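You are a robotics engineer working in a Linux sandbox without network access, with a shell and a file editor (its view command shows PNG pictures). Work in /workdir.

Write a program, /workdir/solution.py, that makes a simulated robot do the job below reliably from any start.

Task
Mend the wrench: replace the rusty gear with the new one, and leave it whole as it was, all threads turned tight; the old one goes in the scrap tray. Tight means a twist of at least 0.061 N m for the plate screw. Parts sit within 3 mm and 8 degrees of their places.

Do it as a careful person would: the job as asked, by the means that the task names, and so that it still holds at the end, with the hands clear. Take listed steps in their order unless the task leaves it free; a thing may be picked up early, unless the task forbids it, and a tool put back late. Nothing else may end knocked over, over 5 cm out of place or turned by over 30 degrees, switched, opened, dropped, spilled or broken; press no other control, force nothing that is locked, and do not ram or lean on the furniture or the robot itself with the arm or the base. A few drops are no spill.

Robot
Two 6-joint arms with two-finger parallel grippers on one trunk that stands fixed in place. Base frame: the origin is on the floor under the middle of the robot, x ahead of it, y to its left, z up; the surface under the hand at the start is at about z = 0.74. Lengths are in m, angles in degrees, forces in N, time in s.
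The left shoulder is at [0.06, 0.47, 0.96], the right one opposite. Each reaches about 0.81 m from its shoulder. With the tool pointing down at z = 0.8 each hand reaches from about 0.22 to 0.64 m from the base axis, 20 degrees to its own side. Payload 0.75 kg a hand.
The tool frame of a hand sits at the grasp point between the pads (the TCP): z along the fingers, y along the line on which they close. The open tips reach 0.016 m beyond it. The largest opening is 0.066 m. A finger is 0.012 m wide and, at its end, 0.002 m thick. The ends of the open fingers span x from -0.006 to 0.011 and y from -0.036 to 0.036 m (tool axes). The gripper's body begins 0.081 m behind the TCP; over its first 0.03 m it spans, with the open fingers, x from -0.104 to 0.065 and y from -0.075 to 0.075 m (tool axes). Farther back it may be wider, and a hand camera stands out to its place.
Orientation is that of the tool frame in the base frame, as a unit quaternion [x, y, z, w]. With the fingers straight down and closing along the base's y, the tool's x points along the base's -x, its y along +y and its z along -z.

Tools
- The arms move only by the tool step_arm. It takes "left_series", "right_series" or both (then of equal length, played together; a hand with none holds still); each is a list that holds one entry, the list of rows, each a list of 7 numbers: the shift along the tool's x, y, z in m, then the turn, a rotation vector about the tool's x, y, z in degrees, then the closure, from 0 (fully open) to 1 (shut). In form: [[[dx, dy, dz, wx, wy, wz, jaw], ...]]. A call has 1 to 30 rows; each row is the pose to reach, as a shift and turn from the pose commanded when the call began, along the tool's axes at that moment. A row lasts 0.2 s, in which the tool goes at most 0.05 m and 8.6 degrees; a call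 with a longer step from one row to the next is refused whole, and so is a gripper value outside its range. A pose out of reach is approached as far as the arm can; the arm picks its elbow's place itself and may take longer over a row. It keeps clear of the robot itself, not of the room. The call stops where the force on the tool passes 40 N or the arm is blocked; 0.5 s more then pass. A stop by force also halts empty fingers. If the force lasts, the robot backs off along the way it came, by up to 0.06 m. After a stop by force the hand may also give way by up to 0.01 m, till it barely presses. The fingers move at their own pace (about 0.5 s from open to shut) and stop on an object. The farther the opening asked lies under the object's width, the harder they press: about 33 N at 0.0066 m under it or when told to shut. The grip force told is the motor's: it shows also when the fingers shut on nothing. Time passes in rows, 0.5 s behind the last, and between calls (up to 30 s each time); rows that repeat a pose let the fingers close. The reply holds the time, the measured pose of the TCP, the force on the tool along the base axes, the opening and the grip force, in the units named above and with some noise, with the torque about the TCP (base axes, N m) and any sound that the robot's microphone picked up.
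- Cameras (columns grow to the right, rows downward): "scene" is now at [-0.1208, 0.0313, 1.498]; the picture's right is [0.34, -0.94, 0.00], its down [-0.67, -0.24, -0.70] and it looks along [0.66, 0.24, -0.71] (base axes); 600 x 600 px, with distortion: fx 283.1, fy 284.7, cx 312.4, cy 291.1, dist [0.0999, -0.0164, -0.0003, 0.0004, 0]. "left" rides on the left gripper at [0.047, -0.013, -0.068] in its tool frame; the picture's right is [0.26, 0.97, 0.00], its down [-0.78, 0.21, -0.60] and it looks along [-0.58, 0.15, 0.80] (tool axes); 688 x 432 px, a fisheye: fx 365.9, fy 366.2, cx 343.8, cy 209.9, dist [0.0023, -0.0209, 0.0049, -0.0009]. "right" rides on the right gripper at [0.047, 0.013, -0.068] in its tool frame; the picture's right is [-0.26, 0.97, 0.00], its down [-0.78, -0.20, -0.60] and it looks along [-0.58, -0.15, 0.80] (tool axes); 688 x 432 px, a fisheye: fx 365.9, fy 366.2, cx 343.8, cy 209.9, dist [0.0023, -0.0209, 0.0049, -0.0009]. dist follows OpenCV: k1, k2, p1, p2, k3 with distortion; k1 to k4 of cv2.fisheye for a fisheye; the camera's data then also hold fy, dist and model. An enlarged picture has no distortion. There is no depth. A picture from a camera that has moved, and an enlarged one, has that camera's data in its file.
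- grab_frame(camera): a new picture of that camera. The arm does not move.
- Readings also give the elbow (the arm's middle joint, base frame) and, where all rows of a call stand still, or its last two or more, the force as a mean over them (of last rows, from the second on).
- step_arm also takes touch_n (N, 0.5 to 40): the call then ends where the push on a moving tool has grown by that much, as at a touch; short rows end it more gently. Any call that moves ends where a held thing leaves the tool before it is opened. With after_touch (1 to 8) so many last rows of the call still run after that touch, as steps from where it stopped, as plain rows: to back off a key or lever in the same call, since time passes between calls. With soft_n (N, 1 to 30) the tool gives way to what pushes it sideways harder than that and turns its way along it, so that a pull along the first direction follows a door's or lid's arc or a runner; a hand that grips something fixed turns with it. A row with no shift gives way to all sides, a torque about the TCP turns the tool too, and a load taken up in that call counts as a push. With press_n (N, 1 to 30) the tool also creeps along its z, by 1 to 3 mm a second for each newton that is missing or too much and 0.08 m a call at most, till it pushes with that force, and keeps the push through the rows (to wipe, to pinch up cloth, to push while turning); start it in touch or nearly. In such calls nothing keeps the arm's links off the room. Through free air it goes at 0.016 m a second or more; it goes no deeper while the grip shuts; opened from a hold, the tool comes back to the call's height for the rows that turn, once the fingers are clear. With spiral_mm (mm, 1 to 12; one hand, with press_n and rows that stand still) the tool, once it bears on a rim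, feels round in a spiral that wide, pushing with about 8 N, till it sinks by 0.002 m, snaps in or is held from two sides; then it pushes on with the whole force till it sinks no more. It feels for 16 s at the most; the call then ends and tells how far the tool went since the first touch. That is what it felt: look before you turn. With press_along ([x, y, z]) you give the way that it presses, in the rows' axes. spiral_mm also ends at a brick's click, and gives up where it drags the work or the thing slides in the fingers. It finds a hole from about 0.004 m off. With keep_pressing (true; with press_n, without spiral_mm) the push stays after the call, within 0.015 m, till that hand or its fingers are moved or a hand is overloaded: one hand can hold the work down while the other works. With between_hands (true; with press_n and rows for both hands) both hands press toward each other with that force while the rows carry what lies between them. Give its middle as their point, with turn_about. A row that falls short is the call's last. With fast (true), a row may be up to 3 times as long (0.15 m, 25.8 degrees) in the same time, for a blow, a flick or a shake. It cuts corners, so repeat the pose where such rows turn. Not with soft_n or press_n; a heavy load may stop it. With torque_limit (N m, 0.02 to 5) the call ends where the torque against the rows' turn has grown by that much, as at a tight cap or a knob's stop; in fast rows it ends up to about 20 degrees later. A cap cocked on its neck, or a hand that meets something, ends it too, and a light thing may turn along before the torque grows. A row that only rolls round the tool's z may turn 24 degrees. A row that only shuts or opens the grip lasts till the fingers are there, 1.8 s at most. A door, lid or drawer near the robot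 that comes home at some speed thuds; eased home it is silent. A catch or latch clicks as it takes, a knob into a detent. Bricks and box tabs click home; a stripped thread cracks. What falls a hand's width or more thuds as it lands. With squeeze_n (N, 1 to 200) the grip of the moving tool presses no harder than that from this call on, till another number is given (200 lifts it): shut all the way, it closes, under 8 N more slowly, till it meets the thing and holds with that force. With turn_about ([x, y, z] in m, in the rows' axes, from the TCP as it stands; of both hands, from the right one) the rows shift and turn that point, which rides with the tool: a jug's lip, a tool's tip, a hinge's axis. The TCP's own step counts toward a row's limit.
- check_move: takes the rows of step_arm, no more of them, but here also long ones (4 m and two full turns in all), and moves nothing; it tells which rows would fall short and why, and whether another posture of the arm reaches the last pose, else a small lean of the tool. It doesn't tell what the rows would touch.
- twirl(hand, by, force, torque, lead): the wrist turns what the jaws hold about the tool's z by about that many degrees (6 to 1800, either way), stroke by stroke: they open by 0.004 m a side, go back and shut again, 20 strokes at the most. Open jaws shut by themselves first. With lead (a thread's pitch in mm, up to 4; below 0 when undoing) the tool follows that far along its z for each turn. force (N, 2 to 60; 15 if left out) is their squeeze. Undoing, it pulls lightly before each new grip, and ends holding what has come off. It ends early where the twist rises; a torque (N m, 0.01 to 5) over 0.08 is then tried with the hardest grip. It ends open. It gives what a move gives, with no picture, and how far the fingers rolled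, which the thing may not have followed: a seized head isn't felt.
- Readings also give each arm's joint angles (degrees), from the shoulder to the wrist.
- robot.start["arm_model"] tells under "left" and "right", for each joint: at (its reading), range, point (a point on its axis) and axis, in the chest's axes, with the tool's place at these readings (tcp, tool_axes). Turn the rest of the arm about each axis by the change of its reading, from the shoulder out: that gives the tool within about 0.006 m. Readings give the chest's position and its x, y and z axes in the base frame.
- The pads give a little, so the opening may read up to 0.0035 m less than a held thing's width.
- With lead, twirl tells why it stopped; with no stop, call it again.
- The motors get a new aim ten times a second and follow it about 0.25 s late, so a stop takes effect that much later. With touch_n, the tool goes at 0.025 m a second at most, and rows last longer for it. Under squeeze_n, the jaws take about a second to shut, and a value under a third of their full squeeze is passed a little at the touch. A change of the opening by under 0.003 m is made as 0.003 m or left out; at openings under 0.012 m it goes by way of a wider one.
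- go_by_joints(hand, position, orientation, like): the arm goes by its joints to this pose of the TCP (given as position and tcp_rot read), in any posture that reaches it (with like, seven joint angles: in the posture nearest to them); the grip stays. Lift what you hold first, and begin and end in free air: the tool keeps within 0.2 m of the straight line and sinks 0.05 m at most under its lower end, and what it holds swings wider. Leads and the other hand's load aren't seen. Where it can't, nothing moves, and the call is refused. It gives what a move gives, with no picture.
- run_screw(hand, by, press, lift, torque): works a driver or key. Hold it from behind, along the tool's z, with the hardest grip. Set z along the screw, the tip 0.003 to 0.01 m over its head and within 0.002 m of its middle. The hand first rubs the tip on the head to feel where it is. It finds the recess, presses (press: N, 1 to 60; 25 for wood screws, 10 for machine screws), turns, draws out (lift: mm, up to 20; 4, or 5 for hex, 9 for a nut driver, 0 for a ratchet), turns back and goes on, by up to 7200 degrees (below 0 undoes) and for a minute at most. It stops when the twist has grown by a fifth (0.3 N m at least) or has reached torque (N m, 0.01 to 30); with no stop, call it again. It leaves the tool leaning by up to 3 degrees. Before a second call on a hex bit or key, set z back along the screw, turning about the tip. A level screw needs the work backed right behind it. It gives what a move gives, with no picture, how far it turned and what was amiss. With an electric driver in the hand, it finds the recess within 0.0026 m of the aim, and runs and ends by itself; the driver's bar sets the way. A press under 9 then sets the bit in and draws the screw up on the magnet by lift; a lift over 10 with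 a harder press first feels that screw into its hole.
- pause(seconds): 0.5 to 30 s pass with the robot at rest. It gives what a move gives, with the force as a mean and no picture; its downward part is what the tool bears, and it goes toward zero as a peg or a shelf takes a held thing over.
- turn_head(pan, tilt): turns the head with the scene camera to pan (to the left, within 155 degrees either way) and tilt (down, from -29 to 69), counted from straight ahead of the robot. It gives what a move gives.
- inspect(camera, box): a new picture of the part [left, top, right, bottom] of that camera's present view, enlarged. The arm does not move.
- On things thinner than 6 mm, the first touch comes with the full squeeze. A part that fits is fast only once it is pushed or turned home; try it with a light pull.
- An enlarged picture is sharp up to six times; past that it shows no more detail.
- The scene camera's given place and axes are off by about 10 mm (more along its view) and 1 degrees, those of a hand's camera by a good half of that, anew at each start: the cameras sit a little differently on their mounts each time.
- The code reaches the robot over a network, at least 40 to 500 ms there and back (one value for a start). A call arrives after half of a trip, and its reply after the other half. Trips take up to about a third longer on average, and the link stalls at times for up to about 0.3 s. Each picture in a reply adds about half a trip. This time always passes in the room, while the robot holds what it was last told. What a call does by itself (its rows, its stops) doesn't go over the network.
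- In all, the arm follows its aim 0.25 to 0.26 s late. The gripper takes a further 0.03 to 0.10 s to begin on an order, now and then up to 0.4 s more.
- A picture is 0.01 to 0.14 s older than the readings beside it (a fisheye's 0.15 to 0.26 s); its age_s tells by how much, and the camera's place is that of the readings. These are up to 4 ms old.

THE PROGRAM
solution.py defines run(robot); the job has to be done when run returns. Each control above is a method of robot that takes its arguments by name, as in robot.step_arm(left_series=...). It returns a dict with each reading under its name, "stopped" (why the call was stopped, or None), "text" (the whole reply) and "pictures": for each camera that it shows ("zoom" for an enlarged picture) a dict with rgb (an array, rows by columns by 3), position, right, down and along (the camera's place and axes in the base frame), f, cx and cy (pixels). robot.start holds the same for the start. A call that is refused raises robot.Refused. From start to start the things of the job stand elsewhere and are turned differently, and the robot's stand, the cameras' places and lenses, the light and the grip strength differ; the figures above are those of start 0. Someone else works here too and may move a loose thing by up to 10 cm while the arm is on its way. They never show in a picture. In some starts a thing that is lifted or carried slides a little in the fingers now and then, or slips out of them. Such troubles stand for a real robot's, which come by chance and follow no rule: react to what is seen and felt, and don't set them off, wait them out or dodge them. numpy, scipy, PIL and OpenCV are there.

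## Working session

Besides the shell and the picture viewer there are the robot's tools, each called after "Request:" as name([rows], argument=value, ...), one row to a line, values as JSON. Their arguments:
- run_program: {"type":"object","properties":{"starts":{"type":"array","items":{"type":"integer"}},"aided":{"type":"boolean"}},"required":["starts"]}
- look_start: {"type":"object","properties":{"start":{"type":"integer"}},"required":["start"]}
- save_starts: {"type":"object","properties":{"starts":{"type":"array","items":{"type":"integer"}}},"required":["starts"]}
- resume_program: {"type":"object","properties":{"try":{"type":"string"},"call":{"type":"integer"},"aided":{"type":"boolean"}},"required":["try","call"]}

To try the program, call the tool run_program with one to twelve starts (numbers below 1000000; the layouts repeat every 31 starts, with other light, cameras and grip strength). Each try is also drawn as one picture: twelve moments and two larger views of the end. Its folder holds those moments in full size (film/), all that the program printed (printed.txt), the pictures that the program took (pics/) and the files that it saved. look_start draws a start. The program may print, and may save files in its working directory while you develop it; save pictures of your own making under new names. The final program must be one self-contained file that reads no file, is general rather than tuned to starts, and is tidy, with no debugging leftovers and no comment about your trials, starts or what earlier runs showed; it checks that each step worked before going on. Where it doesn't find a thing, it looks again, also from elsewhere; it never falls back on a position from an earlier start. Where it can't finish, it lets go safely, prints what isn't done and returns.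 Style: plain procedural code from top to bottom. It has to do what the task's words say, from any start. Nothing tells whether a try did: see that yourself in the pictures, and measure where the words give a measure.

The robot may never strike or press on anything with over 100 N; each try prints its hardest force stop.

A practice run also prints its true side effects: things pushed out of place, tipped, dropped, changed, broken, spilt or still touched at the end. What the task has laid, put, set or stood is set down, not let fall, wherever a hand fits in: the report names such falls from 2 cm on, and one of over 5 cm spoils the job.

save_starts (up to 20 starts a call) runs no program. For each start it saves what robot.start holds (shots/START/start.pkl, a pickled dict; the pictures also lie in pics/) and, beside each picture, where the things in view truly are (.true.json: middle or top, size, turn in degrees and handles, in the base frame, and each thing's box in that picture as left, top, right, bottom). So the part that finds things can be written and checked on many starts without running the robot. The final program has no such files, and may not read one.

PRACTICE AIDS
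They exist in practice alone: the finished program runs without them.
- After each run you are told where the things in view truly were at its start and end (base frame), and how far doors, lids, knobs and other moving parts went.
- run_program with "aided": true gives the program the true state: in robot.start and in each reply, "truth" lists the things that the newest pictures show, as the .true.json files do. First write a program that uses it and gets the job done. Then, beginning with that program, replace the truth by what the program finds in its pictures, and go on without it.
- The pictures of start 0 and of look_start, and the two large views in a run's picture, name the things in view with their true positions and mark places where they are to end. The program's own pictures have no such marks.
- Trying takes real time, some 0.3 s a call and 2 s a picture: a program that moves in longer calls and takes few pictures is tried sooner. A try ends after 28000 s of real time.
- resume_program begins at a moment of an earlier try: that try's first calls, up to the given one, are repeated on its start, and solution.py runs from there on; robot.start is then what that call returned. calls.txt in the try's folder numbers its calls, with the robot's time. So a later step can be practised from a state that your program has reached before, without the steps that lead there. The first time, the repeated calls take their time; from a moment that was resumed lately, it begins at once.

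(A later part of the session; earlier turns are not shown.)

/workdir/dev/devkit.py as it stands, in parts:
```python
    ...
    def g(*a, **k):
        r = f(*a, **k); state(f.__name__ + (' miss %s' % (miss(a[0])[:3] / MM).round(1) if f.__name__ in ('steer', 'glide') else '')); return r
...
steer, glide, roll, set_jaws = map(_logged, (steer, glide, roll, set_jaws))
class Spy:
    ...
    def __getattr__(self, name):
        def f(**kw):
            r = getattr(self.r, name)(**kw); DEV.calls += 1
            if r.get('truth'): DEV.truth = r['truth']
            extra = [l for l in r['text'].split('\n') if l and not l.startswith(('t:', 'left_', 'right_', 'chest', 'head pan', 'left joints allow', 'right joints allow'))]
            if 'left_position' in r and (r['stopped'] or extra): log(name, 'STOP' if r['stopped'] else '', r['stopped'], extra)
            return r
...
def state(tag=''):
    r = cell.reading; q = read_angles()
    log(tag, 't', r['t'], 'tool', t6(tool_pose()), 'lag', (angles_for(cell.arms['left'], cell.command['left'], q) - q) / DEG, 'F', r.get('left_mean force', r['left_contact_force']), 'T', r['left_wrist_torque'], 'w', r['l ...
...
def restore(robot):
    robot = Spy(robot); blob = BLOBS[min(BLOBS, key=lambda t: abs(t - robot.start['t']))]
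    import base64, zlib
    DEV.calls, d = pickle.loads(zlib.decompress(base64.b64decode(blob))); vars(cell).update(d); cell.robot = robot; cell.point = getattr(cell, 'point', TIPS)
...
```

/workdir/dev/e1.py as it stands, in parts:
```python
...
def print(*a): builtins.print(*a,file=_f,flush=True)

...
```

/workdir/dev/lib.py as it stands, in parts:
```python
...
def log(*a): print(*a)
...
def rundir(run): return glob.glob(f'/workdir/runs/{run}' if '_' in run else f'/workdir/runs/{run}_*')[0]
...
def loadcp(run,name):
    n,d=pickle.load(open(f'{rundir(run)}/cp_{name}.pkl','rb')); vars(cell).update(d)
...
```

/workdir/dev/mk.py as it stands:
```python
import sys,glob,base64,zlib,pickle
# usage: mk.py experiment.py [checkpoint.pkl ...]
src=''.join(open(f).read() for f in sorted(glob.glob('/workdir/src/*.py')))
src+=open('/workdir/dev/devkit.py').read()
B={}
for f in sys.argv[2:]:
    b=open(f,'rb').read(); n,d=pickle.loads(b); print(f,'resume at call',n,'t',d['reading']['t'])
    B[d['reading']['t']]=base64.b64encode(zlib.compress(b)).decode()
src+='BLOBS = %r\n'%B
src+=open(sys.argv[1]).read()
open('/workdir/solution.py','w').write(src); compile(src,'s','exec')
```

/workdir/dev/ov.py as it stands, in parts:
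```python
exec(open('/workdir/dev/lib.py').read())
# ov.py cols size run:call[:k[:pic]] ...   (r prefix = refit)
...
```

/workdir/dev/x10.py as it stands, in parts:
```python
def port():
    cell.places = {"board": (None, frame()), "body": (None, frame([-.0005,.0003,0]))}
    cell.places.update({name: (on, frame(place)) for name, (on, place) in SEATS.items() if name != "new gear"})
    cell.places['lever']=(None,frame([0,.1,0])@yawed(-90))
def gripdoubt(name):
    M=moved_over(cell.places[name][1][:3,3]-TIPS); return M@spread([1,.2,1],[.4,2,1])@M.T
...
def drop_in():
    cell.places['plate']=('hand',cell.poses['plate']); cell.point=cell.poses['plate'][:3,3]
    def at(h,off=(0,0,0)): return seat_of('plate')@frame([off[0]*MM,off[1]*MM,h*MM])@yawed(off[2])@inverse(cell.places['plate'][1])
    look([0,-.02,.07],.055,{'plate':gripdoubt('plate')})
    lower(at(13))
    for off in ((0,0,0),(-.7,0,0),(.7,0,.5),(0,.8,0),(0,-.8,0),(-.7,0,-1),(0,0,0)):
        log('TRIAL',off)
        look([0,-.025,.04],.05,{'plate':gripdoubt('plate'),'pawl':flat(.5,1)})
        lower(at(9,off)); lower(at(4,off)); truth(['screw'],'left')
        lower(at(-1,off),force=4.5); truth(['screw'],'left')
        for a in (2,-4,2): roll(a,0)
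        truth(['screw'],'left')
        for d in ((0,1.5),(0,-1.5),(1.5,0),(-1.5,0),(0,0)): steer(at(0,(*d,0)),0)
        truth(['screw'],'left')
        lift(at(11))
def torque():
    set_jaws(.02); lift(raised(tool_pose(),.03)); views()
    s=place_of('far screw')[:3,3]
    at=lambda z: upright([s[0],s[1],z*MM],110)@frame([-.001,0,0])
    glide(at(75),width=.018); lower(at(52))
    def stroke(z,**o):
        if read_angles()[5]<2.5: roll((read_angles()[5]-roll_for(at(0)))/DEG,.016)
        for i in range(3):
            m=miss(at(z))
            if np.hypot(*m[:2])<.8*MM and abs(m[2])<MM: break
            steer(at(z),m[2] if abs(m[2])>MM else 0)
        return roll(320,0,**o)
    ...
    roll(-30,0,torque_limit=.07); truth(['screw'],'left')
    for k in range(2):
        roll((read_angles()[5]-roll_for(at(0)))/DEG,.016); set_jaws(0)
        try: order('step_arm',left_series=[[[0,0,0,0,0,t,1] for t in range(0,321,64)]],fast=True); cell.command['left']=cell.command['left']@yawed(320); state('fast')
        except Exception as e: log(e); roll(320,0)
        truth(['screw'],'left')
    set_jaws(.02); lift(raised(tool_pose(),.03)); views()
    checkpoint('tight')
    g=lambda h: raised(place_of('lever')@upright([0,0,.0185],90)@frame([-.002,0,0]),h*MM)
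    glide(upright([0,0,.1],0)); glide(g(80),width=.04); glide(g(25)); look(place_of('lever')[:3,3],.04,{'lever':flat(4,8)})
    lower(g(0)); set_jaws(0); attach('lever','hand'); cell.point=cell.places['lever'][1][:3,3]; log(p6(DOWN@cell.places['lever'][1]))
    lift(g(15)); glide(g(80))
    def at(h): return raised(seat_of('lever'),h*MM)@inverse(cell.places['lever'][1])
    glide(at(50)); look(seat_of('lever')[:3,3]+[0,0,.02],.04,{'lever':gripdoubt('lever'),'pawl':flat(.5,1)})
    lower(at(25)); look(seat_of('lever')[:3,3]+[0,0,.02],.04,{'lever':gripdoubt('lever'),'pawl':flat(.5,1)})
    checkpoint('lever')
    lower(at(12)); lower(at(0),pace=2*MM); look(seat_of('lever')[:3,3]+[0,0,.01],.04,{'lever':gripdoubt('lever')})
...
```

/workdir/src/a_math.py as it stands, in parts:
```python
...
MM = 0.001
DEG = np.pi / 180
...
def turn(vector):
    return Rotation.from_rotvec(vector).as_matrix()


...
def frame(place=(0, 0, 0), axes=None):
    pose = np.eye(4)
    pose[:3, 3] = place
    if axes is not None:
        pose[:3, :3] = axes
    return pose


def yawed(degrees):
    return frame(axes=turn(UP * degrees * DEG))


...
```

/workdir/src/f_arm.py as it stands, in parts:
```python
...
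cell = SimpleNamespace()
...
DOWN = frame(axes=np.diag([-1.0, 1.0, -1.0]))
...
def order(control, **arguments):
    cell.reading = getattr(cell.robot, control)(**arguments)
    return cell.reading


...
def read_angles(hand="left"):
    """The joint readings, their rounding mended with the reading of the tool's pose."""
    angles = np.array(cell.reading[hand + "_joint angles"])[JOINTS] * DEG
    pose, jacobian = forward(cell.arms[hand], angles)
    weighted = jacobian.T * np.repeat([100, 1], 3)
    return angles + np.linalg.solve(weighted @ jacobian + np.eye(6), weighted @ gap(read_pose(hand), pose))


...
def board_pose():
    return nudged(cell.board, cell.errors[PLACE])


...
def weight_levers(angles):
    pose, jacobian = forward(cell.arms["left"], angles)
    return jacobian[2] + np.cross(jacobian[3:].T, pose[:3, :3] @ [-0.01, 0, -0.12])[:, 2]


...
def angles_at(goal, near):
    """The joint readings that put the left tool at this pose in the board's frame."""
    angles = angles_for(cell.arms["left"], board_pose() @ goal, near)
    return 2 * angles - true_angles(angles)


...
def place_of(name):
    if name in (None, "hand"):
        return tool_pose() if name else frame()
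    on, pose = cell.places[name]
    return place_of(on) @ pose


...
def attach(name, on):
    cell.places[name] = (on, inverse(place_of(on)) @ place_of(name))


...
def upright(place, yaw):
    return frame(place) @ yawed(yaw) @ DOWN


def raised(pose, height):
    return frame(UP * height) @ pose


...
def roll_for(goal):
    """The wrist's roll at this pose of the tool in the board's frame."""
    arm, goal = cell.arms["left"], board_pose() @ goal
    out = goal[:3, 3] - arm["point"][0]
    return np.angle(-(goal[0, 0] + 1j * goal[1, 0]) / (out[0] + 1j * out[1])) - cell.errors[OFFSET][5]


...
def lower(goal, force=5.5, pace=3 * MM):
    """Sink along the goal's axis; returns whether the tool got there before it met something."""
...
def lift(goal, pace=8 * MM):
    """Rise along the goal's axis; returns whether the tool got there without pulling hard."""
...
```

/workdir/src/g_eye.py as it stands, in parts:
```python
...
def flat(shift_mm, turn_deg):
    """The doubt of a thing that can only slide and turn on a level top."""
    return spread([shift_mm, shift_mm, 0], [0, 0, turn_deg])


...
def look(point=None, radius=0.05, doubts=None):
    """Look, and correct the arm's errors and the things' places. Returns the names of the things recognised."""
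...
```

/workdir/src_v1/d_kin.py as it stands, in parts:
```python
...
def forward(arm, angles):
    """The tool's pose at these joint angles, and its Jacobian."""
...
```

View /workdir/runs/018_start3/film.png

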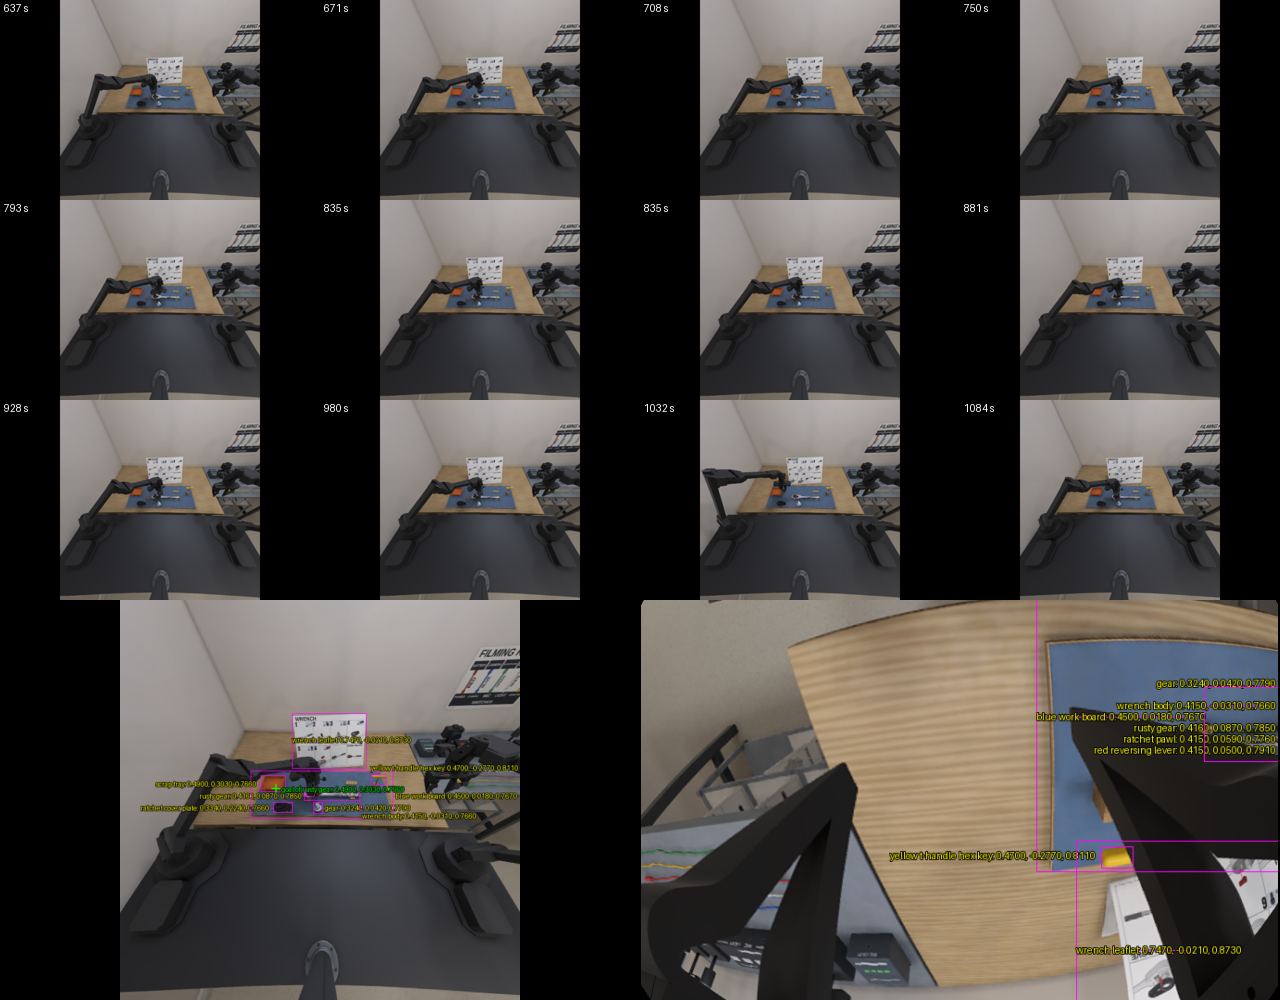

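```bash
cd /workdir && cat > dev/t14.py <<'EOF'
exec(open('/workdir/dev/lib.py').read())
import re
loadcp('016','over'); arm=cell.arms['left']; q0=read_angles()
D=[]
for run in ('009','014','015','016'):
    for l in open(rundir(run)+'/log.txt'):
        if 'STOP' in l: break
        m=re.search(r'tool \[(.*?)\] lag \[(.*?)\] F \[(.*?)\] T \[(.*?)\]',l)
        if not m: continue
        t,lag,F,T=[np.array([float(v) for v in g.replace(',',' ').split()]) for g in m.groups()]
        P=frame(t[:3]*MM,turn([t[3]*DEG,t[4]*DEG,0]))@yawed(t[5])@DOWN
        q=q0.copy(); q[5]=roll_for(P); q=angles_at(P,q); J=forward(arm,q)[1]
        D.append((lag,-J.T@np.r_[F,T],weight_levers(q)))
L,TAU,W=map(np.array,zip(*D)); np.set_printoptions(precision=3)
for j in range(6):
    for A in (np.c_[TAU[:,j],np.ones(len(L))],np.c_[TAU[:,j],W[:,j]],np.c_[TAU[:,j],np.ones(len(L)),W[:,j]]):
        x=np.linalg.lstsq(A,L[:,j],rcond=1e-6)[0]; print(j,x,'rms %.3f'%np.std(A@x-L[:,j]),end=' | ')
    print(np.percentile(TAU[:,j],[5,25,50,75,95]))
EOF
python3 dev/t14.py; grep -n "^\[[0-9]*\] [34] " runs/013_start3/log.txt | head -30 | cut -c1-170
```

```text
0 [0.706 0.055] rms 0.162 | 0 [0.686 0.   ] rms 0.162 | 0 [0.706 0.055 0.   ] rms 0.162 | [-0.454 -0.258 -0.058  0.185  0.42 ]
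1 [ 0.35  -0.718] rms 0.556 | 1 [0.347 1.466] rms 0.521 | 1 [0.345 1.957 5.3  ] rms 0.479 | [-3.735 -1.915  0.003  1.207  2.857]
2 [0.135 0.557] rms 0.340 | 2 [ 0.135 -2.142] rms 0.334 | 2 [ 0.135 -0.132 -2.644] rms 0.334 | [-2.083 -0.64   0.412  1.365  2.951]
3 [0.227 0.332] rms 0.218 | 3 [  0.334 -40.134] rms 0.257 | 3 [ 0.194  0.419 12.507] rms 0.215 | [-0.182 -0.086 -0.008  0.08   0.223]
4 [ 0.127 -0.448] rms 0.330 | 4 [  0.115 -54.993] rms 0.340 | 4 [  0.126  -0.343 -13.769] rms 0.328 | [-1.278 -0.109  0.249  1.164  2.457]
5 [ 3.092 -0.072] rms 0.254 | 5 [  3.057 423.314] rms 0.254 | 5 [  3.083  -0.052 157.612] rms 0.253 | [-0.108 -0.059  0.017  0.063  0.099]
98:[140] 3 0.1 [-0.28 -1.3   0.76  0.24 -0.45 -0.48] [-0.48 -1.22  0.13  0.19 -0.18 -0.7 ] [3.1, -1.7, 1.8] [0.12, 0.08, -0.13]
99:[141] 3 0.2 [-0.28 -1.3   0.76  0.34 -0.45 -0.48] [-0.46 -1.22  0.12  0.19 -0.06 -0.91] [0.4, 0.6, 2.0] [-0.06, -0.11, -0.11]
100:[142] 3 0.3 [-0.28 -1.3   0.76  0.44 -0.45 -0.48] [-0.5  -1.21  0.11  0.17 -0.01 -0.82] [-0.1, 0.9, 1.5] [-0.02, -0.12, -0.11]
101:[143] 3 0.4 [-0.28 -1.3   0.76  0.54 -0.45 -0.48] [-0.5  -1.19  0.09  0.1   0.11 -0.42] [0.7, 0.7, 1.8] [0.03, 0.12, -0.09]
102:[144] 3 0.5 [-0.28 -1.3   0.76  0.64 -0.45 -0.48] [-0.45 -1.2   0.11  0.19 -0.2  -0.53] [1.7, -0.9, 1.8] [-0.04, -0.05, -0.11]
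103:[145] 3 0.6 [-0.28 -1.3   0.76  0.74 -0.45 -0.48] [-0.49 -1.23  0.14  0.73 -0.16 -0.69] [2.8, -1.2, 1.8] [0.11, 0.06, -0.14]
104:[146] 3 0.7 [-0.28 -1.3   0.76  0.84 -0.45 -0.48] [-0.5  -1.23  0.31  0.66 -0.21 -0.94] [0.6, 0.2, 1.1] [-0.03, -0.11, -0.11]
105:[147] 3 0.8 [-0.28 -1.3   0.76  0.94 -0.45 -0.48] [-0.48 -1.22  0.28  0.49  0.12 -0.52] [-2.7, 1.9, 0.1] [-0.05, -0.11, -0.17]
106:[148] 3 0.9 [-0.28 -1.3   0.76  1.04 -0.45 -0.48] [-0.47 -1.22  0.37  0.69 -0.46 -0.72] [4.0, -2.2, 0.8] [0.07, 0.06, -0.13]
107:[149] 3 1.0 [-0.28 -1.3   0.76  1.14 -0.45 -0.48] [-0.48 -1.22  0.35  0.83 -0.27 -0.49] [1.8, -0.9, 0.0] [0.11, 0.03, -0.11]
108:[150] 3 0.9 [-0.28 -1.3   0.76  1.04 -0.45 -0.48] [-0.47 -1.21  0.35  0.61 -0.03 -0.59] [-0.9, 1.2, 1.5] [0.06, 0.12, -0.08]
109:[151] 3 0.8 [-0.28 -1.3   0.76  0.94 -0.45 -0.48] [-0.47 -1.22  0.41  0.66 -0.01 -0.82] [-5.4, 5.2, 1.7] [-0.01, -0.13, -0.1]
110:[152] 3 0.7 [-0.28 -1.3   0.76  0.84 -0.45 -0.48] [-0.47 -1.21  0.39  0.5  -0.17 -0.62] [-2.4, 3.5, 1.5] [-0.07, -0.03, -0.09]
111:[153] 3 0.6 [-0.28 -1.3   0.76  0.74 -0.45 -0.48] [-0.48 -1.24  0.52  0.48 -0.6  -0.62] [1.5, -0.9, 0.6] [0.0, -0.07, -0.08]
112:[154] 3 0.5 [-0.28 -1.3   0.76  0.64 -0.45 -0.48] [-0.47 -1.23  0.53  0.39 -0.45 -0.8 ] [2.3, -0.4, 0.5] [0.1, 0.0, -0.11]
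113:[155] 3 0.4 [-0.28 -1.3   0.76  0.54 -0.45 -0.48] [-0.48 -1.24  0.54  0.32  0.02 -0.63] [-2.6, 2.7, 1.2] [0.05, 0.0, -0.13]
114:[156] 3 0.3 [-0.28 -1.3   0.76  0.44 -0.45 -0.48] [-0.44 -1.22  0.51  0.31 -0.21 -0.82] [0.6, 0.8, 1.3] [0.12, 0.1, -0.1]
115:[157] 3 0.2 [-0.28 -1.3   0.76  0.34 -0.45 -0.48] [-0.47 -1.22  0.51  0.19 -0.4  -0.8 ] [1.0, -0.8, 1.2] [0.11, 0.06, -0.14]
116:[158] 3 0.1 [-0.28 -1.3   0.76  0.24 -0.45 -0.48] [-0.49 -1.22  0.53 -0.2  -0.38 -0.34] [-1.9, 2.5, 0.0] [-0.11, -0.05, -0.05]
117:[159] 3 0.0 [-0.28 -1.3   0.76  0.14 -0.45 -0.48] [-0.48 -1.26  0.51 -0.09  0.05 -0.79] [-3.4, 2.7, 0.4] [0.07, -0.05, -0.11]
118:[160] 3 -0.1 [-0.28 -1.3   0.76  0.04 -0.45 -0.48] [-0.5  -1.26  0.53 -0.19 -0.35 -0.82] [-0.4, 0.4, 0.8] [0.09, 0.03, -0.15]
119:[161] 3 -0.2 [-0.28 -1.3   0.76 -0.06 -0.45 -0.48] [-0.5  -1.23  0.51 -0.56 -0.26 -0.36] [-1.9, 2.0, 1.0] [-0.05, -0.02, -0.1]
120:[162] 3 -0.3 [-0.28 -1.3   0.76 -0.16 -0.45 -0.48] [-0.5  -1.23  0.51 -0.46 -0.17 -0.65] [-0.2, 0.1, 1.5] [0.12, 0.05, -0.1]
121:[163] 3 -0.4 [-0.28 -1.3   0.76 -0.26 -0.45 -0.48] [-0.5  -1.22  0.5  -0.52 -0.27 -0.9 ] [-0.6, 0.8, 0.6] [0.14, 0.06, -0.16]
122:[164] 3 -0.5 [-0.28 -1.3   0.76 -0.36 -0.45 -0.48] [-0.51 -1.23  0.51 -0.62 -0.36 -0.5 ] [-0.8, 0.9, 2.1] [0.12, 0.07, -0.11]
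123:[165] 3 -0.4 [-0.28 -1.3   0.76 -0.26 -0.45 -0.48] [-0.49 -1.23  0.5  -0.4  -0.2  -0.93] [-4.1, 1.9, 1.7] [-0.02, -0.14, -0.13]
124:[166] 3 -0.3 [-0.28 -1.3   0.76 -0.16 -0.45 -0.48] [-0.5  -1.22  0.5  -0.43 -0.3  -0.71] [-0.2, 0.9, 0.8] [0.09, 0.06, -0.11]
125:[167] 3 -0.2 [-0.28 -1.3   0.76 -0.06 -0.45 -0.48] [-0.48 -1.24  0.54 -0.34 -0.19 -0.73] [-0.3, 1.6, 1.4] [0.12, 0.07, -0.16]
126:[168] 3 -0.1 [-0.28 -1.3   0.76  0.04 -0.45 -0.48] [-0.46 -1.25  0.53 -0.2  -0.46 -0.7 ] [1.8, -0.6, -0.1] [0.13, 0.06, -0.12]
127:[169] 3 0.0 [-0.28 -1.3   0.76  0.14 -0.45 -0.48] [-0.5  -1.25  0.51 -0.2  -0.18 -0.82] [-0.3, 0.3, 0.9] [0.12, 0.07, -0.12]
```

```bash
cd /workdir && sed -i "s/'left joints allow', /'stops so far', 'stopped in', 'left joints allow', /" dev/devkit.py && python3 - <<'EOF'
s=open('/workdir/dev/x10.py').read()
s=s.replace("""    cell.places['plate']=('hand',cell.poses['plate']); cell.point=cell.poses['plate'][:3,3]
""","""    set_jaws(.046); g=lambda h: raised(place_of('plate')@upright([0,0,.022],90)@frame([-.003,0,0]),h*MM)
    lift(g(12)); look([0,-.02,.03],.055,{'plate':flat(.5,.5)}); lower(g(0)); set_jaws(0); attach('plate','hand'); cell.point=cell.places['plate'][1][:3,3]
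""").replace("""    look([0,-.02,.07],.055,{'plate':gripdoubt('plate')})
    lower(at(13))
""","""    lift(at(11))
""").replace("""        lift(at(11))
def torque():
    set_jaws(.02);""","""def torque():
    set_jaws(.046);""").replace("        log('TRIAL',off)\n","        lift(at(11)); log('TRIAL',off)\n").replace("frame([-.001,0,0])","frame([-.0015,0,0])")
a=s.index("    g=lambda h: raised(place_of('lever')")
s=s[:a]+"""    P=board_pose()@upright([0,0,.12],0)
    order('go_by_joints',hand='left',position=list(map(float,P[:3,3])),orientation=list(map(float,Rotation.from_matrix(P[:3,:3]).as_quat()))); cell.command['left']=P; state('gbj')
    set_jaws(.05)
    lift(upright([0,0,.14],0)); lower(upright([0,0,.1],0))
def run(robot):
    restore(robot); port(); drop_in(); torque()
"""
open('/workdir/dev/x10.py','w').write(s)
EOF
python3 dev/mk.py dev/x10.py runs/014_start3/cp_plate.pkl
```

```text
runs/014_start3/cp_plate.pkl resume at call 329 t 582.6
```

Request:
resume_program(try="014_start3", call=329, aided=true)

```text
start 3: the program crashed; ended at 586 s after 1 calls; force stops 0; side effects: none; picture: runs/019_start3/film.png
truly, at the start (base frame, m): gear middle [0.324, 0.042, 0.779], turned 132.0 degrees; ratchet cover plate middle [0.415, 0.07, 0.786], turned -90.0 degrees; plate screw middle [0.403, 0.038, 0.78], turned -90.0 degrees; plate screw middle [0.427, 0.038, 0.78], turned -90.0 degrees; red reversing lever middle [0.415, 0.05, 0.791], turned -90.0 degrees; rusty gear middle [0.415, 0.088, 0.785], turned -90.0 degrees; scrap tray top [0.49, 0.303, 0.756], turned -90.0 degrees; wrench body middle [0.415, -0.031, 0.766], turned -90.0 degrees; blue work board middle [0.45, 0.018, 0.767], turned -90.0 degrees; yellow t-handle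 hex key middle [0.47, -0.277, 0.811], turned -90.0 degrees; scrap tray middle [0.49, 0.303, 0.766], turned -90.0 degrees; wrench leaflet middle [0.747, -0.021, 0.873], turned -84.0 degrees
truly, at the end (base frame, m): ratchet pawl middle [0.414, 0.06, 0.776], turned -90.0 degrees; gear middle [0.324, 0.042, 0.779], turned 132.0 degrees; ratchet cover plate middle [0.414, 0.071, 0.786], turned -90.0 degrees; plate screw middle [0.402, 0.039, 0.785], turned 9.0 degrees; plate screw middle [0.426, 0.038, 0.785], turned -145.0 degrees; red reversing lever middle [0.405, 0.188, 0.758], turned -180.0 degrees; rusty gear middle [0.414, 0.089, 0.785], turned -91.0 degrees; scrap tray top [0.49, 0.303, 0.756], turned -90.0 degrees; blue work board middle [0.45, 0.018, 0.767], turned -90.0 degrees; wrench body middle [0.415, -0.031, 0.766], turned -90.0 degrees; scrap tray middle [0.49, 0.303, 0.766], turned -90.0 degrees; yellow t-handle hex key middle [0.47, -0.277, 0.811], turned -90.0 degrees; wrench leaflet middle [0.747, -0.021, 0.873], turned -84.0 degrees
Traceback (most recent call last):
  File "solution.py", line 992, in run
    restore(robot); port(); drop_in(); torque()
                            ~~~~~~~^^
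  File "solution.py", line 950, in drop_in
    lift(g(12)); look([0,-.02,.03],.055,{'plate':flat(.5,.5)}); lower(g(0)); set_jaws(0); attach('plate','hand'); cell.point=cell.places['plate'][1][:3,3]
    ~~~~^^^^^^^
  File "solution.py", line 724, in lift
    steer(goal, min(pace, miss(goal)[2] + 2 * MM))
    ~~~~~^^^^^^^^^^^^^^^^^^^^^^^^^^^^^^^^^^^^^^^^^
  File "solution.py", line 906, in g
    r = f(*a, **k); state(f.__name__ + (' miss %s' % (miss(a[0])[:3] / MM).round(1) if f.__name__ in ('steer', 'glide') else '')); return r
  File "solution.py", line 695, in steer
    cell.wrist_lag = np.clip(0.7 * cell.wrist_lag + 0.3 * lag[3:], *WRIST_LAG)
                                   ^^^^^^^^^^^^^^
AttributeError: 'types.SimpleNamespace' object has no attribute 'wrist_lag'
```

```bash
cd /workdir && sed -i 's/^def port():/def port():\n    cell.wrist_lag=WRIST_LAG.mean(0)/' dev/x10.py && python3 dev/mk.py dev/x10.py runs/014_start3/cp_plate.pkl; python3 -m pyflakes solution.py 2>&1 | head
```

```text
runs/014_start3/cp_plate.pkl resume at call 329 t 582.6
python3.13: No module named pyflakes
```

Request:
resume_program(try="014_start3", call=329, aided=true)

```text
start 3: the program ran to its end; ended at 1194 s after 367 calls; force stops 0; side effects: none; picture: runs/020_start3/film.png
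truly, at the start (base frame, m): gear middle [0.324, 0.042, 0.779], turned 132.0 degrees; ratchet cover plate middle [0.415, 0.07, 0.786], turned -90.0 degrees; plate screw middle [0.403, 0.038, 0.78], turned -90.0 degrees; plate screw middle [0.427, 0.038, 0.78], turned -90.0 degrees; red reversing lever middle [0.415, 0.05, 0.791], turned -90.0 degrees; rusty gear middle [0.415, 0.088, 0.785], turned -90.0 degrees; scrap tray top [0.49, 0.303, 0.756], turned -90.0 degrees; wrench body middle [0.415, -0.031, 0.766], turned -90.0 degrees; blue work board middle [0.45, 0.018, 0.767], turned -90.0 degrees; yellow t-handle hex key middle [0.47, -0.277, 0.811], turned -90.0 degrees; scrap tray middle [0.49, 0.303, 0.766], turned -90.0 degrees; wrench leaflet middle [0.747, -0.021, 0.873], turned -84.0 degrees
truly, at the end (base frame, m): ratchet pawl middle [0.414, 0.06, 0.776], turned -90.0 degrees; gear middle [0.324, 0.042, 0.779], turned 132.0 degrees; ratchet cover plate middle [0.413, 0.072, 0.786], turned -89.0 degrees; plate screw middle [0.402, 0.043, 0.787], turned 2.0 degrees; plate screw middle [0.428, 0.037, 0.787], turned -106.0 degrees; red reversing lever middle [0.404, 0.189, 0.758], turned -180.0 degrees; rusty gear middle [0.413, 0.089, 0.785], turned -90.0 degrees; scrap tray top [0.49, 0.303, 0.756], turned -90.0 degrees; wrench body middle [0.414, -0.03, 0.766], turned -90.0 degrees; blue work board middle [0.45, 0.018, 0.767], turned -90.0 degrees; scrap tray middle [0.49, 0.303, 0.766], turned -90.0 degrees; yellow t-handle hex key middle [0.47, -0.277, 0.811], turned -90.0 degrees; wrench leaflet middle [0.747, -0.021, 0.873], turned -84.0 degrees
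```

```bash
cd /workdir; sed -e 's/lag \[[^]]*\]//; s/ T \[.*//; s/ sd \[.*//; s/ t [0-9.]* / /; s/  */ /g' runs/020_start3/log.txt | awk '/TRIAL/{n++} n<=3' | cut -c1-170
```

```text
[330] set_jaws tool [-0.93 1.9 48.17 0.49 0.11 89.7 ] F [-1.09, 1.18, 0.0]
[331] steer miss [0.5 1. 5.2] tool [-1.05 2.2 56.81 0.22 -0.14 89.7 ] F [8.13, -8.51, -3.79]
[332] steer miss [ 0.3 0.9 -3.8] tool [-0.92 2.37 65.75 0.04 -0.36 90.1 ] F [6.55, -6.48, -3.66]
[334] fit 0.3s cam [0. 0.57 0.12 0.11 0.23 0.02] board 97%/367 body 87%/65 pawl 58%/123 plate 100%/201 rusty gear 82%/86 near screw 45%/85 far screw 75%/20
[334] body on None [-0.58 0.47 0. 0. 0. 0.02]
[334] plate on body [-0.45 0.76 28. 0. 0. -0.37]
[335] steer miss [ 0.2 1.4 -10. ] tool [-1.25 2.79 60. 0.24 -0.24 89.9 ] F [-3.19, 3.11, 1.64]
[336] steer miss [-0.8 2.4 -7.1] tool [-0.33 1.82 57.13 0.04 -0.43 89.8 ] F [-0.09, -0.3, 3.02]
[337] steer miss [-0.4 0.8 -4.2] tool [-0.75 3.32 54.19 0.42 -0.36 89.6 ] F [1.14, -1.14, 3.08]
[338] steer miss [-0.3 0.4 -1.4] tool [-0.8 3.69 51.37 0.47 -0.37 89.6 ] F [0.8, -1.72, 2.58]
[339] steer miss [-0.2 0.5 0.5] tool [-0.89 3.6 49.54 0.44 -0.39 89.6 ] F [0.9, -1.13, 2.92]
[340] set_jaws tool [-1.02 3.72 49.18 0.37 -0.19 89.6 ] F [-2.82, 1.92, 4.01]
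[341] steer miss [ 0.7 -0.8 6.5] tool [-1.3 3.85 53.7 0.23 -0.13 89.7 ] F [5.08, -5.74, -6.45]
[342] steer miss [ 0.8 -1.2 -0.9] tool [-1.42 4.24 61.04 0.16 -0.2 89.8 ] F [5.43, -5.66, -5.97]
[342] TRIAL (0, 0, 0)
[344] fit 0.4s cam [ 0.17 0.32 0.32 0.16 0.07 -0.01] board 96%/277 body 100%/56 pawl 100%/46 plate 100%/201 rusty gear 53%/66 near screw 53%/89 far screw 55%/20
[344] body on None [-0.54 0.47 0. 0. 0. 0.21]
[344] pawl on body [ -0.45 -28.64 0. 0. 0. 0.02]
[344] plate on hand [ -3.68 0.28 -21.43 0.9 -0.66 -90.09]
[345] steer miss [ 0. 1.8 -2.9] tool [-0.47 2.51 61.33 -0.3 -0.5 89.8 ] F [0.7, -1.36, 1.07]
[346] steer miss [ 0.2 0.6 -1. ] tool [-0.58 3.64 59.4 -0.12 -0.3 90.2 ] F [-1.03, 0.56, 1.66]
[347] steer miss [ 0.1 0.4 -0. ] tool [-0.55 3.82 58.42 -0.15 -0.34 90.3 ] F [1.13, -2.21, 1.5]
[348] steer miss [ 0.2 0.1 -2.4] tool [-0.7 4.18 55.77 -0.34 -0.46 90.3 ] F [0.74, -2.78, 1.92]
[349] steer miss [0.7 0.1 0.5] tool [-1.13 4.12 52.88 -0.24 -0.3 90.3 ] F [-2.55, 0.56, 1.96]
[350] truth plate screw [0.401, 0.039, 0.788] 9.0 19 [0.778, 0.798]
[350] truth plate screw [0.426, 0.038, 0.785] -158.0 0 [0.777, 0.794]
[351] steer miss [ 0.3 0.1 -2. ] tool [-0.69 4.12 50.4 -0.28 -0.33 90.3 ] F [-0.85, -1.0, 2.14]
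[352] steer miss [-0.2 0.2 -0.7] tool [-0.22 4.18 49.09 -0.61 -0.3 90.6 ] F [-0.44, -1.81, 5.49]
[353] truth plate screw [0.404, 0.04, 0.785] -12.0 26 [0.775, 0.795]
[353] truth plate screw [0.427, 0.038, 0.785] -158.0 0 [0.777, 0.794]
[354] roll tool [-0.04 4.26 49.1 -0.68 -0.25 88.9 ] F [-1.1, -1.9, 5.7]
[355] roll tool [-0.73 3.67 49. -0.74 -0.17 91.6 ] F [-1.1, -0.7, 4.2]
[356] roll tool [-0.43 3.97 49. -0.75 -0.16 90.8 ] F [-1.4, -2.3, 5.0]
[357] truth plate screw [0.404, 0.04, 0.785] -12.0 24 [0.775, 0.795]
[357] truth plate screw [0.427, 0.038, 0.785] -158.0 0 [0.777, 0.794]
[358] steer miss [-0. 1.7 0.4] tool [-0.36 4.19 48.99 -0.68 -0.17 90.6 ] F [-0.56, -2.46, 4.22]
[359] steer miss [-0. -1.3 0.4] tool [-0.36 4.19 48.99 -0.68 -0.17 90.6 ] F [-0.8, -1.07, 5.37]
[360] steer miss [1.5 0.2 0.4] tool [-0.36 4.19 48.99 -0.68 -0.17 90.6 ] F [-4.48, 1.87, 4.76]
[361] steer miss [-1.6 0.3 0.4] tool [-0.31 4.17 49. -0.74 -0.16 90.6 ] F [4.42, -6.93, 6.72]
[362] steer miss [-0.1 0.3 0.4] tool [-0.22 4.17 49. -0.74 -0.16 90.6 ] F [4.6, -7.19, 6.5]
[363] truth plate screw [0.404, 0.04, 0.785] -11.0 25 [0.775, 0.795]
[363] truth plate screw [0.427, 0.038, 0.785] -158.0 0 [0.777, 0.794]
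[364] steer miss [ 0.8 -0. 6.3] tool [-1.04 4.58 54.01 -1.04 0.13 90.6 ] F [8.98, -12.7, -6.39]
[365] steer miss [0.4 0.9 2.5] tool [-0.76 3.78 57.87 -1.3 -0.08 90.3 ] F [7.2, -11.18, -8.67]
[366] steer miss [ 0.5 0.7 -0.8] tool [-0.9 3.87 61.11 -1.22 -0.22 90.2 ] F [8.58, -12.74, -10.21]
[366] TRIAL (-0.7, 0, 0)
[368] fit 0.5s cam [-0.06 0.36 0.22 0.1 0.14 0.01] board 96%/247 body 96%/55 pawl 79%/108 plate 95%/199 rusty gear 40%/65 near screw 55%/86 far screw 67%/31
[368] body on None [-0.46 1.16 0. 0. 0. 0.28]
[368] pawl on body [ -0.57 -29.2 0. 0. 0. -0.08]
[368] plate on hand [ -2.91 0.25 -21.18 8.11 -8.59 -90.04]
[369] steer miss [0.1 0.3 3.4] tool [-0.78 5.12 54.55 -3.62 0.59 90.7 ] F [6.08, -9.85, -1.26]
[370] steer miss [-0. -0.5 3.4] tool [-0.62 6.46 49.39 -5.09 0.74 90.7 ] F [6.57, -10.16, 0.78]
[371] truth plate screw [0.402, 0.039, 0.785] 4.0 0 [0.777, 0.794]
[371] truth plate screw [0.426, 0.039, 0.785] -154.0 0 [0.777, 0.794]
[372] steer miss [-0.1 -0.3 -1.3] tool [-0.5 6.77 48.97 -6.52 0.94 90.6 ] F [5.26, -8.44, 4.9]
[373] truth plate screw [0.402, 0.039, 0.785] 4.0 0 [0.777, 0.794]
[373] truth plate screw [0.426, 0.039, 0.785] -154.0 0 [0.777, 0.794]
[374] roll tool [ 0.01 6.53 48.83 -7.01 0.74 89.2 ] F [4.1, -7.3, 4.9]
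[375] roll tool [ 0.23 6.31 48.71 -7.08 0.65 92. ] F [4.7, -8.8, 4.9]
[376] roll tool [ 0.23 6.62 48.71 -7.19 0.76 91.2 ] F [4.7, -7.6, 5.8]
[377] truth plate screw [0.403, 0.039, 0.785] 3.0 0 [0.777, 0.794]
[377] truth plate screw [0.427, 0.039, 0.785] -151.0 0 [0.777, 0.794]
[378] steer miss [-0.1 1.6 -0.1] tool [ 0.11 6.83 48.64 -7.8 0.65 90.6 ] F [6.23, -9.39, 3.33]
[379] steer miss [-0. -1.3 -0. ] tool [ 0.1 7.09 48.5 -8.81 0.79 90.6 ] F [6.03, -8.56, 4.73]
[380] steer miss [1.5 0.2 0. ] tool [ 0.04 7.21 48.41 -9.22 0.68 90.6 ] F [6.25, -8.88, 4.04]
[381] steer miss [-1.3 0.2 -0. ] tool [-0.25 7.33 48.41 -9.65 0.57 90.8 ] F [7.85, -10.21, 2.58]
[382] steer miss [ 0.3 0.3 -0. ] tool [-0.31 7.3 48.42 -9.66 0.55 90.8 ] F [5.6, -8.76, 2.19]
[383] truth plate screw [0.403, 0.039, 0.785] 3.0 0 [0.777, 0.794]
[383] truth plate screw [0.427, 0.039, 0.785] -151.0 0 [0.777, 0.794]
[384] steer miss [ 1.2 -0.1 7.1] tool [ -1.34 7.83 52.21 -10.13 0.36 91. ] F [12.24, -15.51, -7.44]
[385] steer miss [ 1.3 -0.4 0.5] tool [ -1.42 8.19 58.86 -10.24 0.18 90.7 ] F [7.77, -10.66, -6.95]
[386] steer miss [ 1. -0.6 -0.3] tool [ -1.21 8.38 59.58 -10.23 0.13 90.7 ] F [7.72, -10.54, -7.53]
[386] TRIAL (0.7, 0, 0.5)
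[388] fit 0.2s cam [-0.23 0.13 0.06 0.03 0.09 -0.04] board 96%/184 body 88%/60 pawl 97%/46 plate 95%/200 rusty gear 20%/63 near screw 30%/91 far screw 22%/36
[388] body on None [-0.46 0.99 0. 0. 0. 0.45]
[388] pawl on body [ -1.12 -28.15 0. 0. 0. -0.21]
[388] plate on hand [ -2.21 0.05 -21.25 7.97 -8.82 -90.62]
[389] steer miss [ 1.2 -1. -0.6] tool [ -1.03 8.1 58.09 -10.59 -0.16 91.6 ] F [0.81, -4.37, 1.21]
[390] steer miss [ 1.3 -0.6 1.5] tool [ -1.07 7.65 56.02 -10.53 0.04 91.7 ] F [-6.55, 2.35, 1.39]
[391] steer miss [ 1.1 -0.7 -2.4] tool [ -0.86 7.73 54.9 -10.51 0.04 91.7 ] F [-5.79, 2.46, 3.13]
[392] steer miss [ 1.5 -1. 1.4] tool [ -1.22 8.06 51.09 -10.39 0.24 91.8 ] F [-1.83, -1.25, 2.88]
[393] truth plate screw [0.406, 0.04, 0.788] 6.0 28 [0.778, 0.798]
[393] truth plate screw [0.431, 0.039, 0.788] -103.0 27 [0.778, 0.798]
[394] steer miss [ 1.6 -1. -0.9] tool [ -1.3 8.06 48.37 -10.4 0.33 92. ] F [-7.1, 2.92, 3.83]
[395] steer miss [ 1.5 -0.9 -0.8] tool [ -1.19 7.94 48.36 -10.38 0.36 92. ] F [-10.29, 6.69, 5.69]
[396] truth plate screw [0.405, 0.042, 0.788] 6.0 40 [0.778, 0.797]
[396] truth plate screw [0.432, 0.038, 0.787] -103.0 41 [0.777, 0.798]
[397] roll tool [ -0.44 7.71 48.36 -10.66 0.29 90.5 ] F [-8.6, 3.5, 6.0]
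[398] roll tool [ -1.29 7.33 48.16 -10.56 0.37 93.2 ] F [-8.0, 3.2, 7.0]
[399] roll tool [ -1.09 7.52 48.19 -10.56 0.39 92.4 ] F [-9.9, 5.4, 5.8]
[400] truth plate screw [0.405, 0.041, 0.787] 6.0 40 [0.778, 0.797]
[400] truth plate screw [0.432, 0.037, 0.787] -103.0 41 [0.777, 0.798]
[401] steer miss [0.4 1. 0.2] tool [ -0.79 7.63 48.27 -10.63 0.39 91.7 ] F [-4.05, 0.39, 5.62]
[402] steer miss [ 0.5 -2. 0.2] tool [ -0.76 7.53 48.28 -10.6 0.47 91.7 ] F [-10.16, 6.97, 7.11]
[403] steer miss [ 1.8 -0.4 0.2] tool [ -0.59 7.41 48.27 -10.51 0.55 91.6 ] F [-12.16, 7.96, 8.01]
[404] steer miss [-1.2 -0.4 0.2] tool [ -0.59 7.41 48.27 -10.51 0.55 91.6 ] F [-3.74, 0.69, 7.56]
[405] steer miss [ 0.2 -0.4 0.2] tool [ -0.5 7.41 48.28 -10.52 0.54 91.6 ] F [-3.63, 0.35, 6.97]
[406] truth plate screw [0.405, 0.041, 0.788] 5.0 40 [0.778, 0.797]
[406] truth plate screw [0.432, 0.037, 0.787] -104.0 41 [0.777, 0.798]
[407] steer miss [ 0.1 -0.7 6.5] tool [ -0.41 7.81 52.99 -10.64 0.29 91.5 ] F [6.25, -9.2, -6.72]
[408] steer miss [-0. -1.7 -0.3] tool [ -0.36 8.71 59.81 -10.52 0.18 91.2 ] F [1.05, -3.61, -6.7]
```

```bash
cd /workdir && grep "TRIAL\|truth\|LIMIT" runs/020_start3/log.txt | awk '/TRIAL|LIMIT/{printf "\n%s: ",$0; next} {printf "%s%s%s/%s ", substr($5,4),substr($6,3),substr($7,3),$9}'; echo; grep -A14 gbj runs/020_start3/log.txt | cut -c1-200; grep STOP runs/020_start3/log.txt | cut -c1-250
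```

```text
[342] TRIAL (0, 0, 0): 401,039,788]/19 426,038,785]/0 404,04,785]/26 427,038,785]/0 404,04,785]/24 427,038,785]/0 404,04,785]/25 427,038,785]/0 
[366] TRIAL (-0.7, 0, 0): 402,039,785]/0 426,039,785]/0 402,039,785]/0 426,039,785]/0 403,039,785]/0 427,039,785]/0 403,039,785]/0 427,039,785]/0 
[386] TRIAL (0.7, 0, 0.5): 406,04,788]/28 431,039,788]/27 405,042,788]/40 432,038,787]/41 405,041,787]/40 432,037,787]/41 405,041,788]/40 432,037,787]/41 
[408] TRIAL (0, 0.8, 0): 403,043,792]/41 43,037,792]/40 403,043,788]/40 429,037,787]/41 403,043,788]/40 43,037,787]/41 403,043,787]/40 429,037,787]/41 
[434] TRIAL (0, -0.8, 0): 402,042,792]/41 429,036,792]/41 402,042,788]/40 428,036,788]/42 402,042,788]/40 428,036,788]/42 401,042,787]/40 428,036,787]/42 
[458] TRIAL (-0.7, 0, -1): 401,043,792]/41 427,036,792]/41 401,043,788]/40 427,036,788]/42 401,043,788]/40 427,036,788]/42 401,042,788]/40 428,036,787]/42 
[484] TRIAL (0, 0, 0): 402,043,792]/40 428,037,792]/41 402,043,788]/40 428,037,788]/41 402,043,787]/40 428,037,787]/42 401,043,787]/40 428,037,787]/42 402,043,787]/40 428,037,787]/40 
[621] LIMIT 0.07: 402,043,787]/40 428,037,787]/40 
[627] LIMIT 0.09: 402,043,787]/40 428,037,787]/40 
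[633] LIMIT 0.11: 402,043,787]/40 428,037,787]/40 
[639] LIMIT 0.14: 402,043,787]/40 428,037,787]/40 
[645] LIMIT 0.18: 402,043,787]/40 428,037,787]/40 
[651] LIMIT 0.25: 402,043,787]/40 428,037,787]/40 402,043,787]/40 428,037,787]/40 402,043,787]/40 428,037,787]/40 402,043,787]/40 428,037,787]/40 
[682] gbj t 1175.7 tool [ -1.51   2.71 101.92   0.77   2.24   1.7 ] lag [-0.36 -2.1  -0.14  0.07 -0.   -0.55] F [9.6, -11.1, -1.3] T [0.05, 0.11, 0.14] w 0.0657 0.1
[683] set_jaws t 1177.0 tool [ -1.83   3.   101.91   0.87   2.32   1.7 ] lag [-0.37 -2.1  -0.14  0.09 -0.12 -0.5 ] F [7.04, -8.23, -2.6] T [-0.07, -0.03, 0.12] w 0.0498 0.1
[684] steer miss [-1.4 -1.7 29.8] t 1178.5 tool [  1.76   1.67 110.18   0.06   0.87   0.7 ] lag [-0.2  -2.11 -0.1   0.18 -0.07 -0.47] F [9.46, -10.5, -2.05] T [0.03, 0.09, 0.08] w 0.0498 0.1
[685] steer miss [-0.5 -1.6 22.1] t 1180.1 tool [  0.83   1.7  117.84  -0.29   0.86   0.4 ] lag [-0.02 -2.17 -0.05 -0.   -0.23 -0.27] F [7.8, -8.54, -2.44] T [-0.05, -0.17, 0.1] w 0.0498 0.1
[686] steer miss [-0.3 -1.4 14.6] t 1181.6 tool [  0.48   1.69 125.37  -0.71   0.48   0.3 ] lag [ 0.13 -2.06 -0.35 -0.01  0.09 -0.29] F [8.24, -8.63, -2.32] T [-0.13, -0.05, 0.09] w 0.0498 0.0
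[687] steer miss [ 0.2 -2.5  8.7] t 1183.0 tool [ -0.07   2.8  131.25  -0.73   0.45   0.3 ] lag [ 0.32 -2.15 -0.61 -0.04 -0.13 -0.27] F [4.25, -3.93, -3.75] T [-0.15, -0.03, 0.06] w 0.0498 0.0
[688] steer miss [ 1.  -0.7  2. ] t 1184.5 tool [ -1.01   1.14 138.01  -1.17   0.02  -0.1 ] lag [ 0.29 -2.07 -1.    0.01  0.13 -0.1 ] F [2.15, -1.75, -4.27] T [-0.13, -0.03, 0.12] w 0.0498 0.1
[689] steer miss [-0.3  0.4 -3. ] t 1185.9 tool [  0.19   0.17 143.    -1.45  -0.37  -0.2 ] lag [ 0.38 -1.96 -1.01 -0.23  0.11  0.15] F [3.44, -2.85, -3.4] T [0.03, 0.16, 0.11] w 0.0498 0.1
[690] steer miss [  0.1  -0.5 -29.4] t 1187.4 tool [  0.01   0.62 129.35  -0.48   0.19  -0.3 ] lag [ 0.41 -0.36 -1.14 -0.06  0.2   0.21] F [-5.27, 6.68, 0.6] T [0.07, 0.14, 0.04] w 0.0498 0.0
[691] steer miss [  0.9  -0.  -15.9] t 1189.0 tool [ -0.68  -0.07 115.9    0.26   0.67  -0.2 ] lag [ 0.32 -0.5  -0.98 -0.02 -0.15  0.11] F [-7.72, 9.44, 0.53] T [0.11, 0.06, -0.11] w 0.0498 0.1
[692] steer miss [-0.4 -0.1 -6.8] t 1190.4 tool [  0.65  -0.13 106.75   0.67   0.55  -0.2 ] lag [ 0.3  -0.52 -0.71  0.11 -0.14  0.13] F [-4.73, 6.18, 1.4] T [0.01, 0.12, -0.09] w 0.0498 0.1
[693] steer miss [-1.5  1.4 -3.1] t 1191.8 tool [  1.59  -1.53 103.07   0.38   0.33  -0.1 ] lag [ 0.3  -0.41 -0.47  0.05  0.24  0.1 ] F [0.21, 0.39, 2.5] T [0.06, 0.09, -0.1] w 0.0498 0.1
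[694] steer miss [-0.4  1.1  1.2] t 1193.3 tool [ 0.67 -1.22 98.77  0.45  0.71  0.1 ] lag [ 0.33 -0.48 -0.3  -0.2   0.21  0.11] F [-0.12, 0.69, 2.35] T [0.01, -0.09, -0.05] w 0.0498 0.0
```

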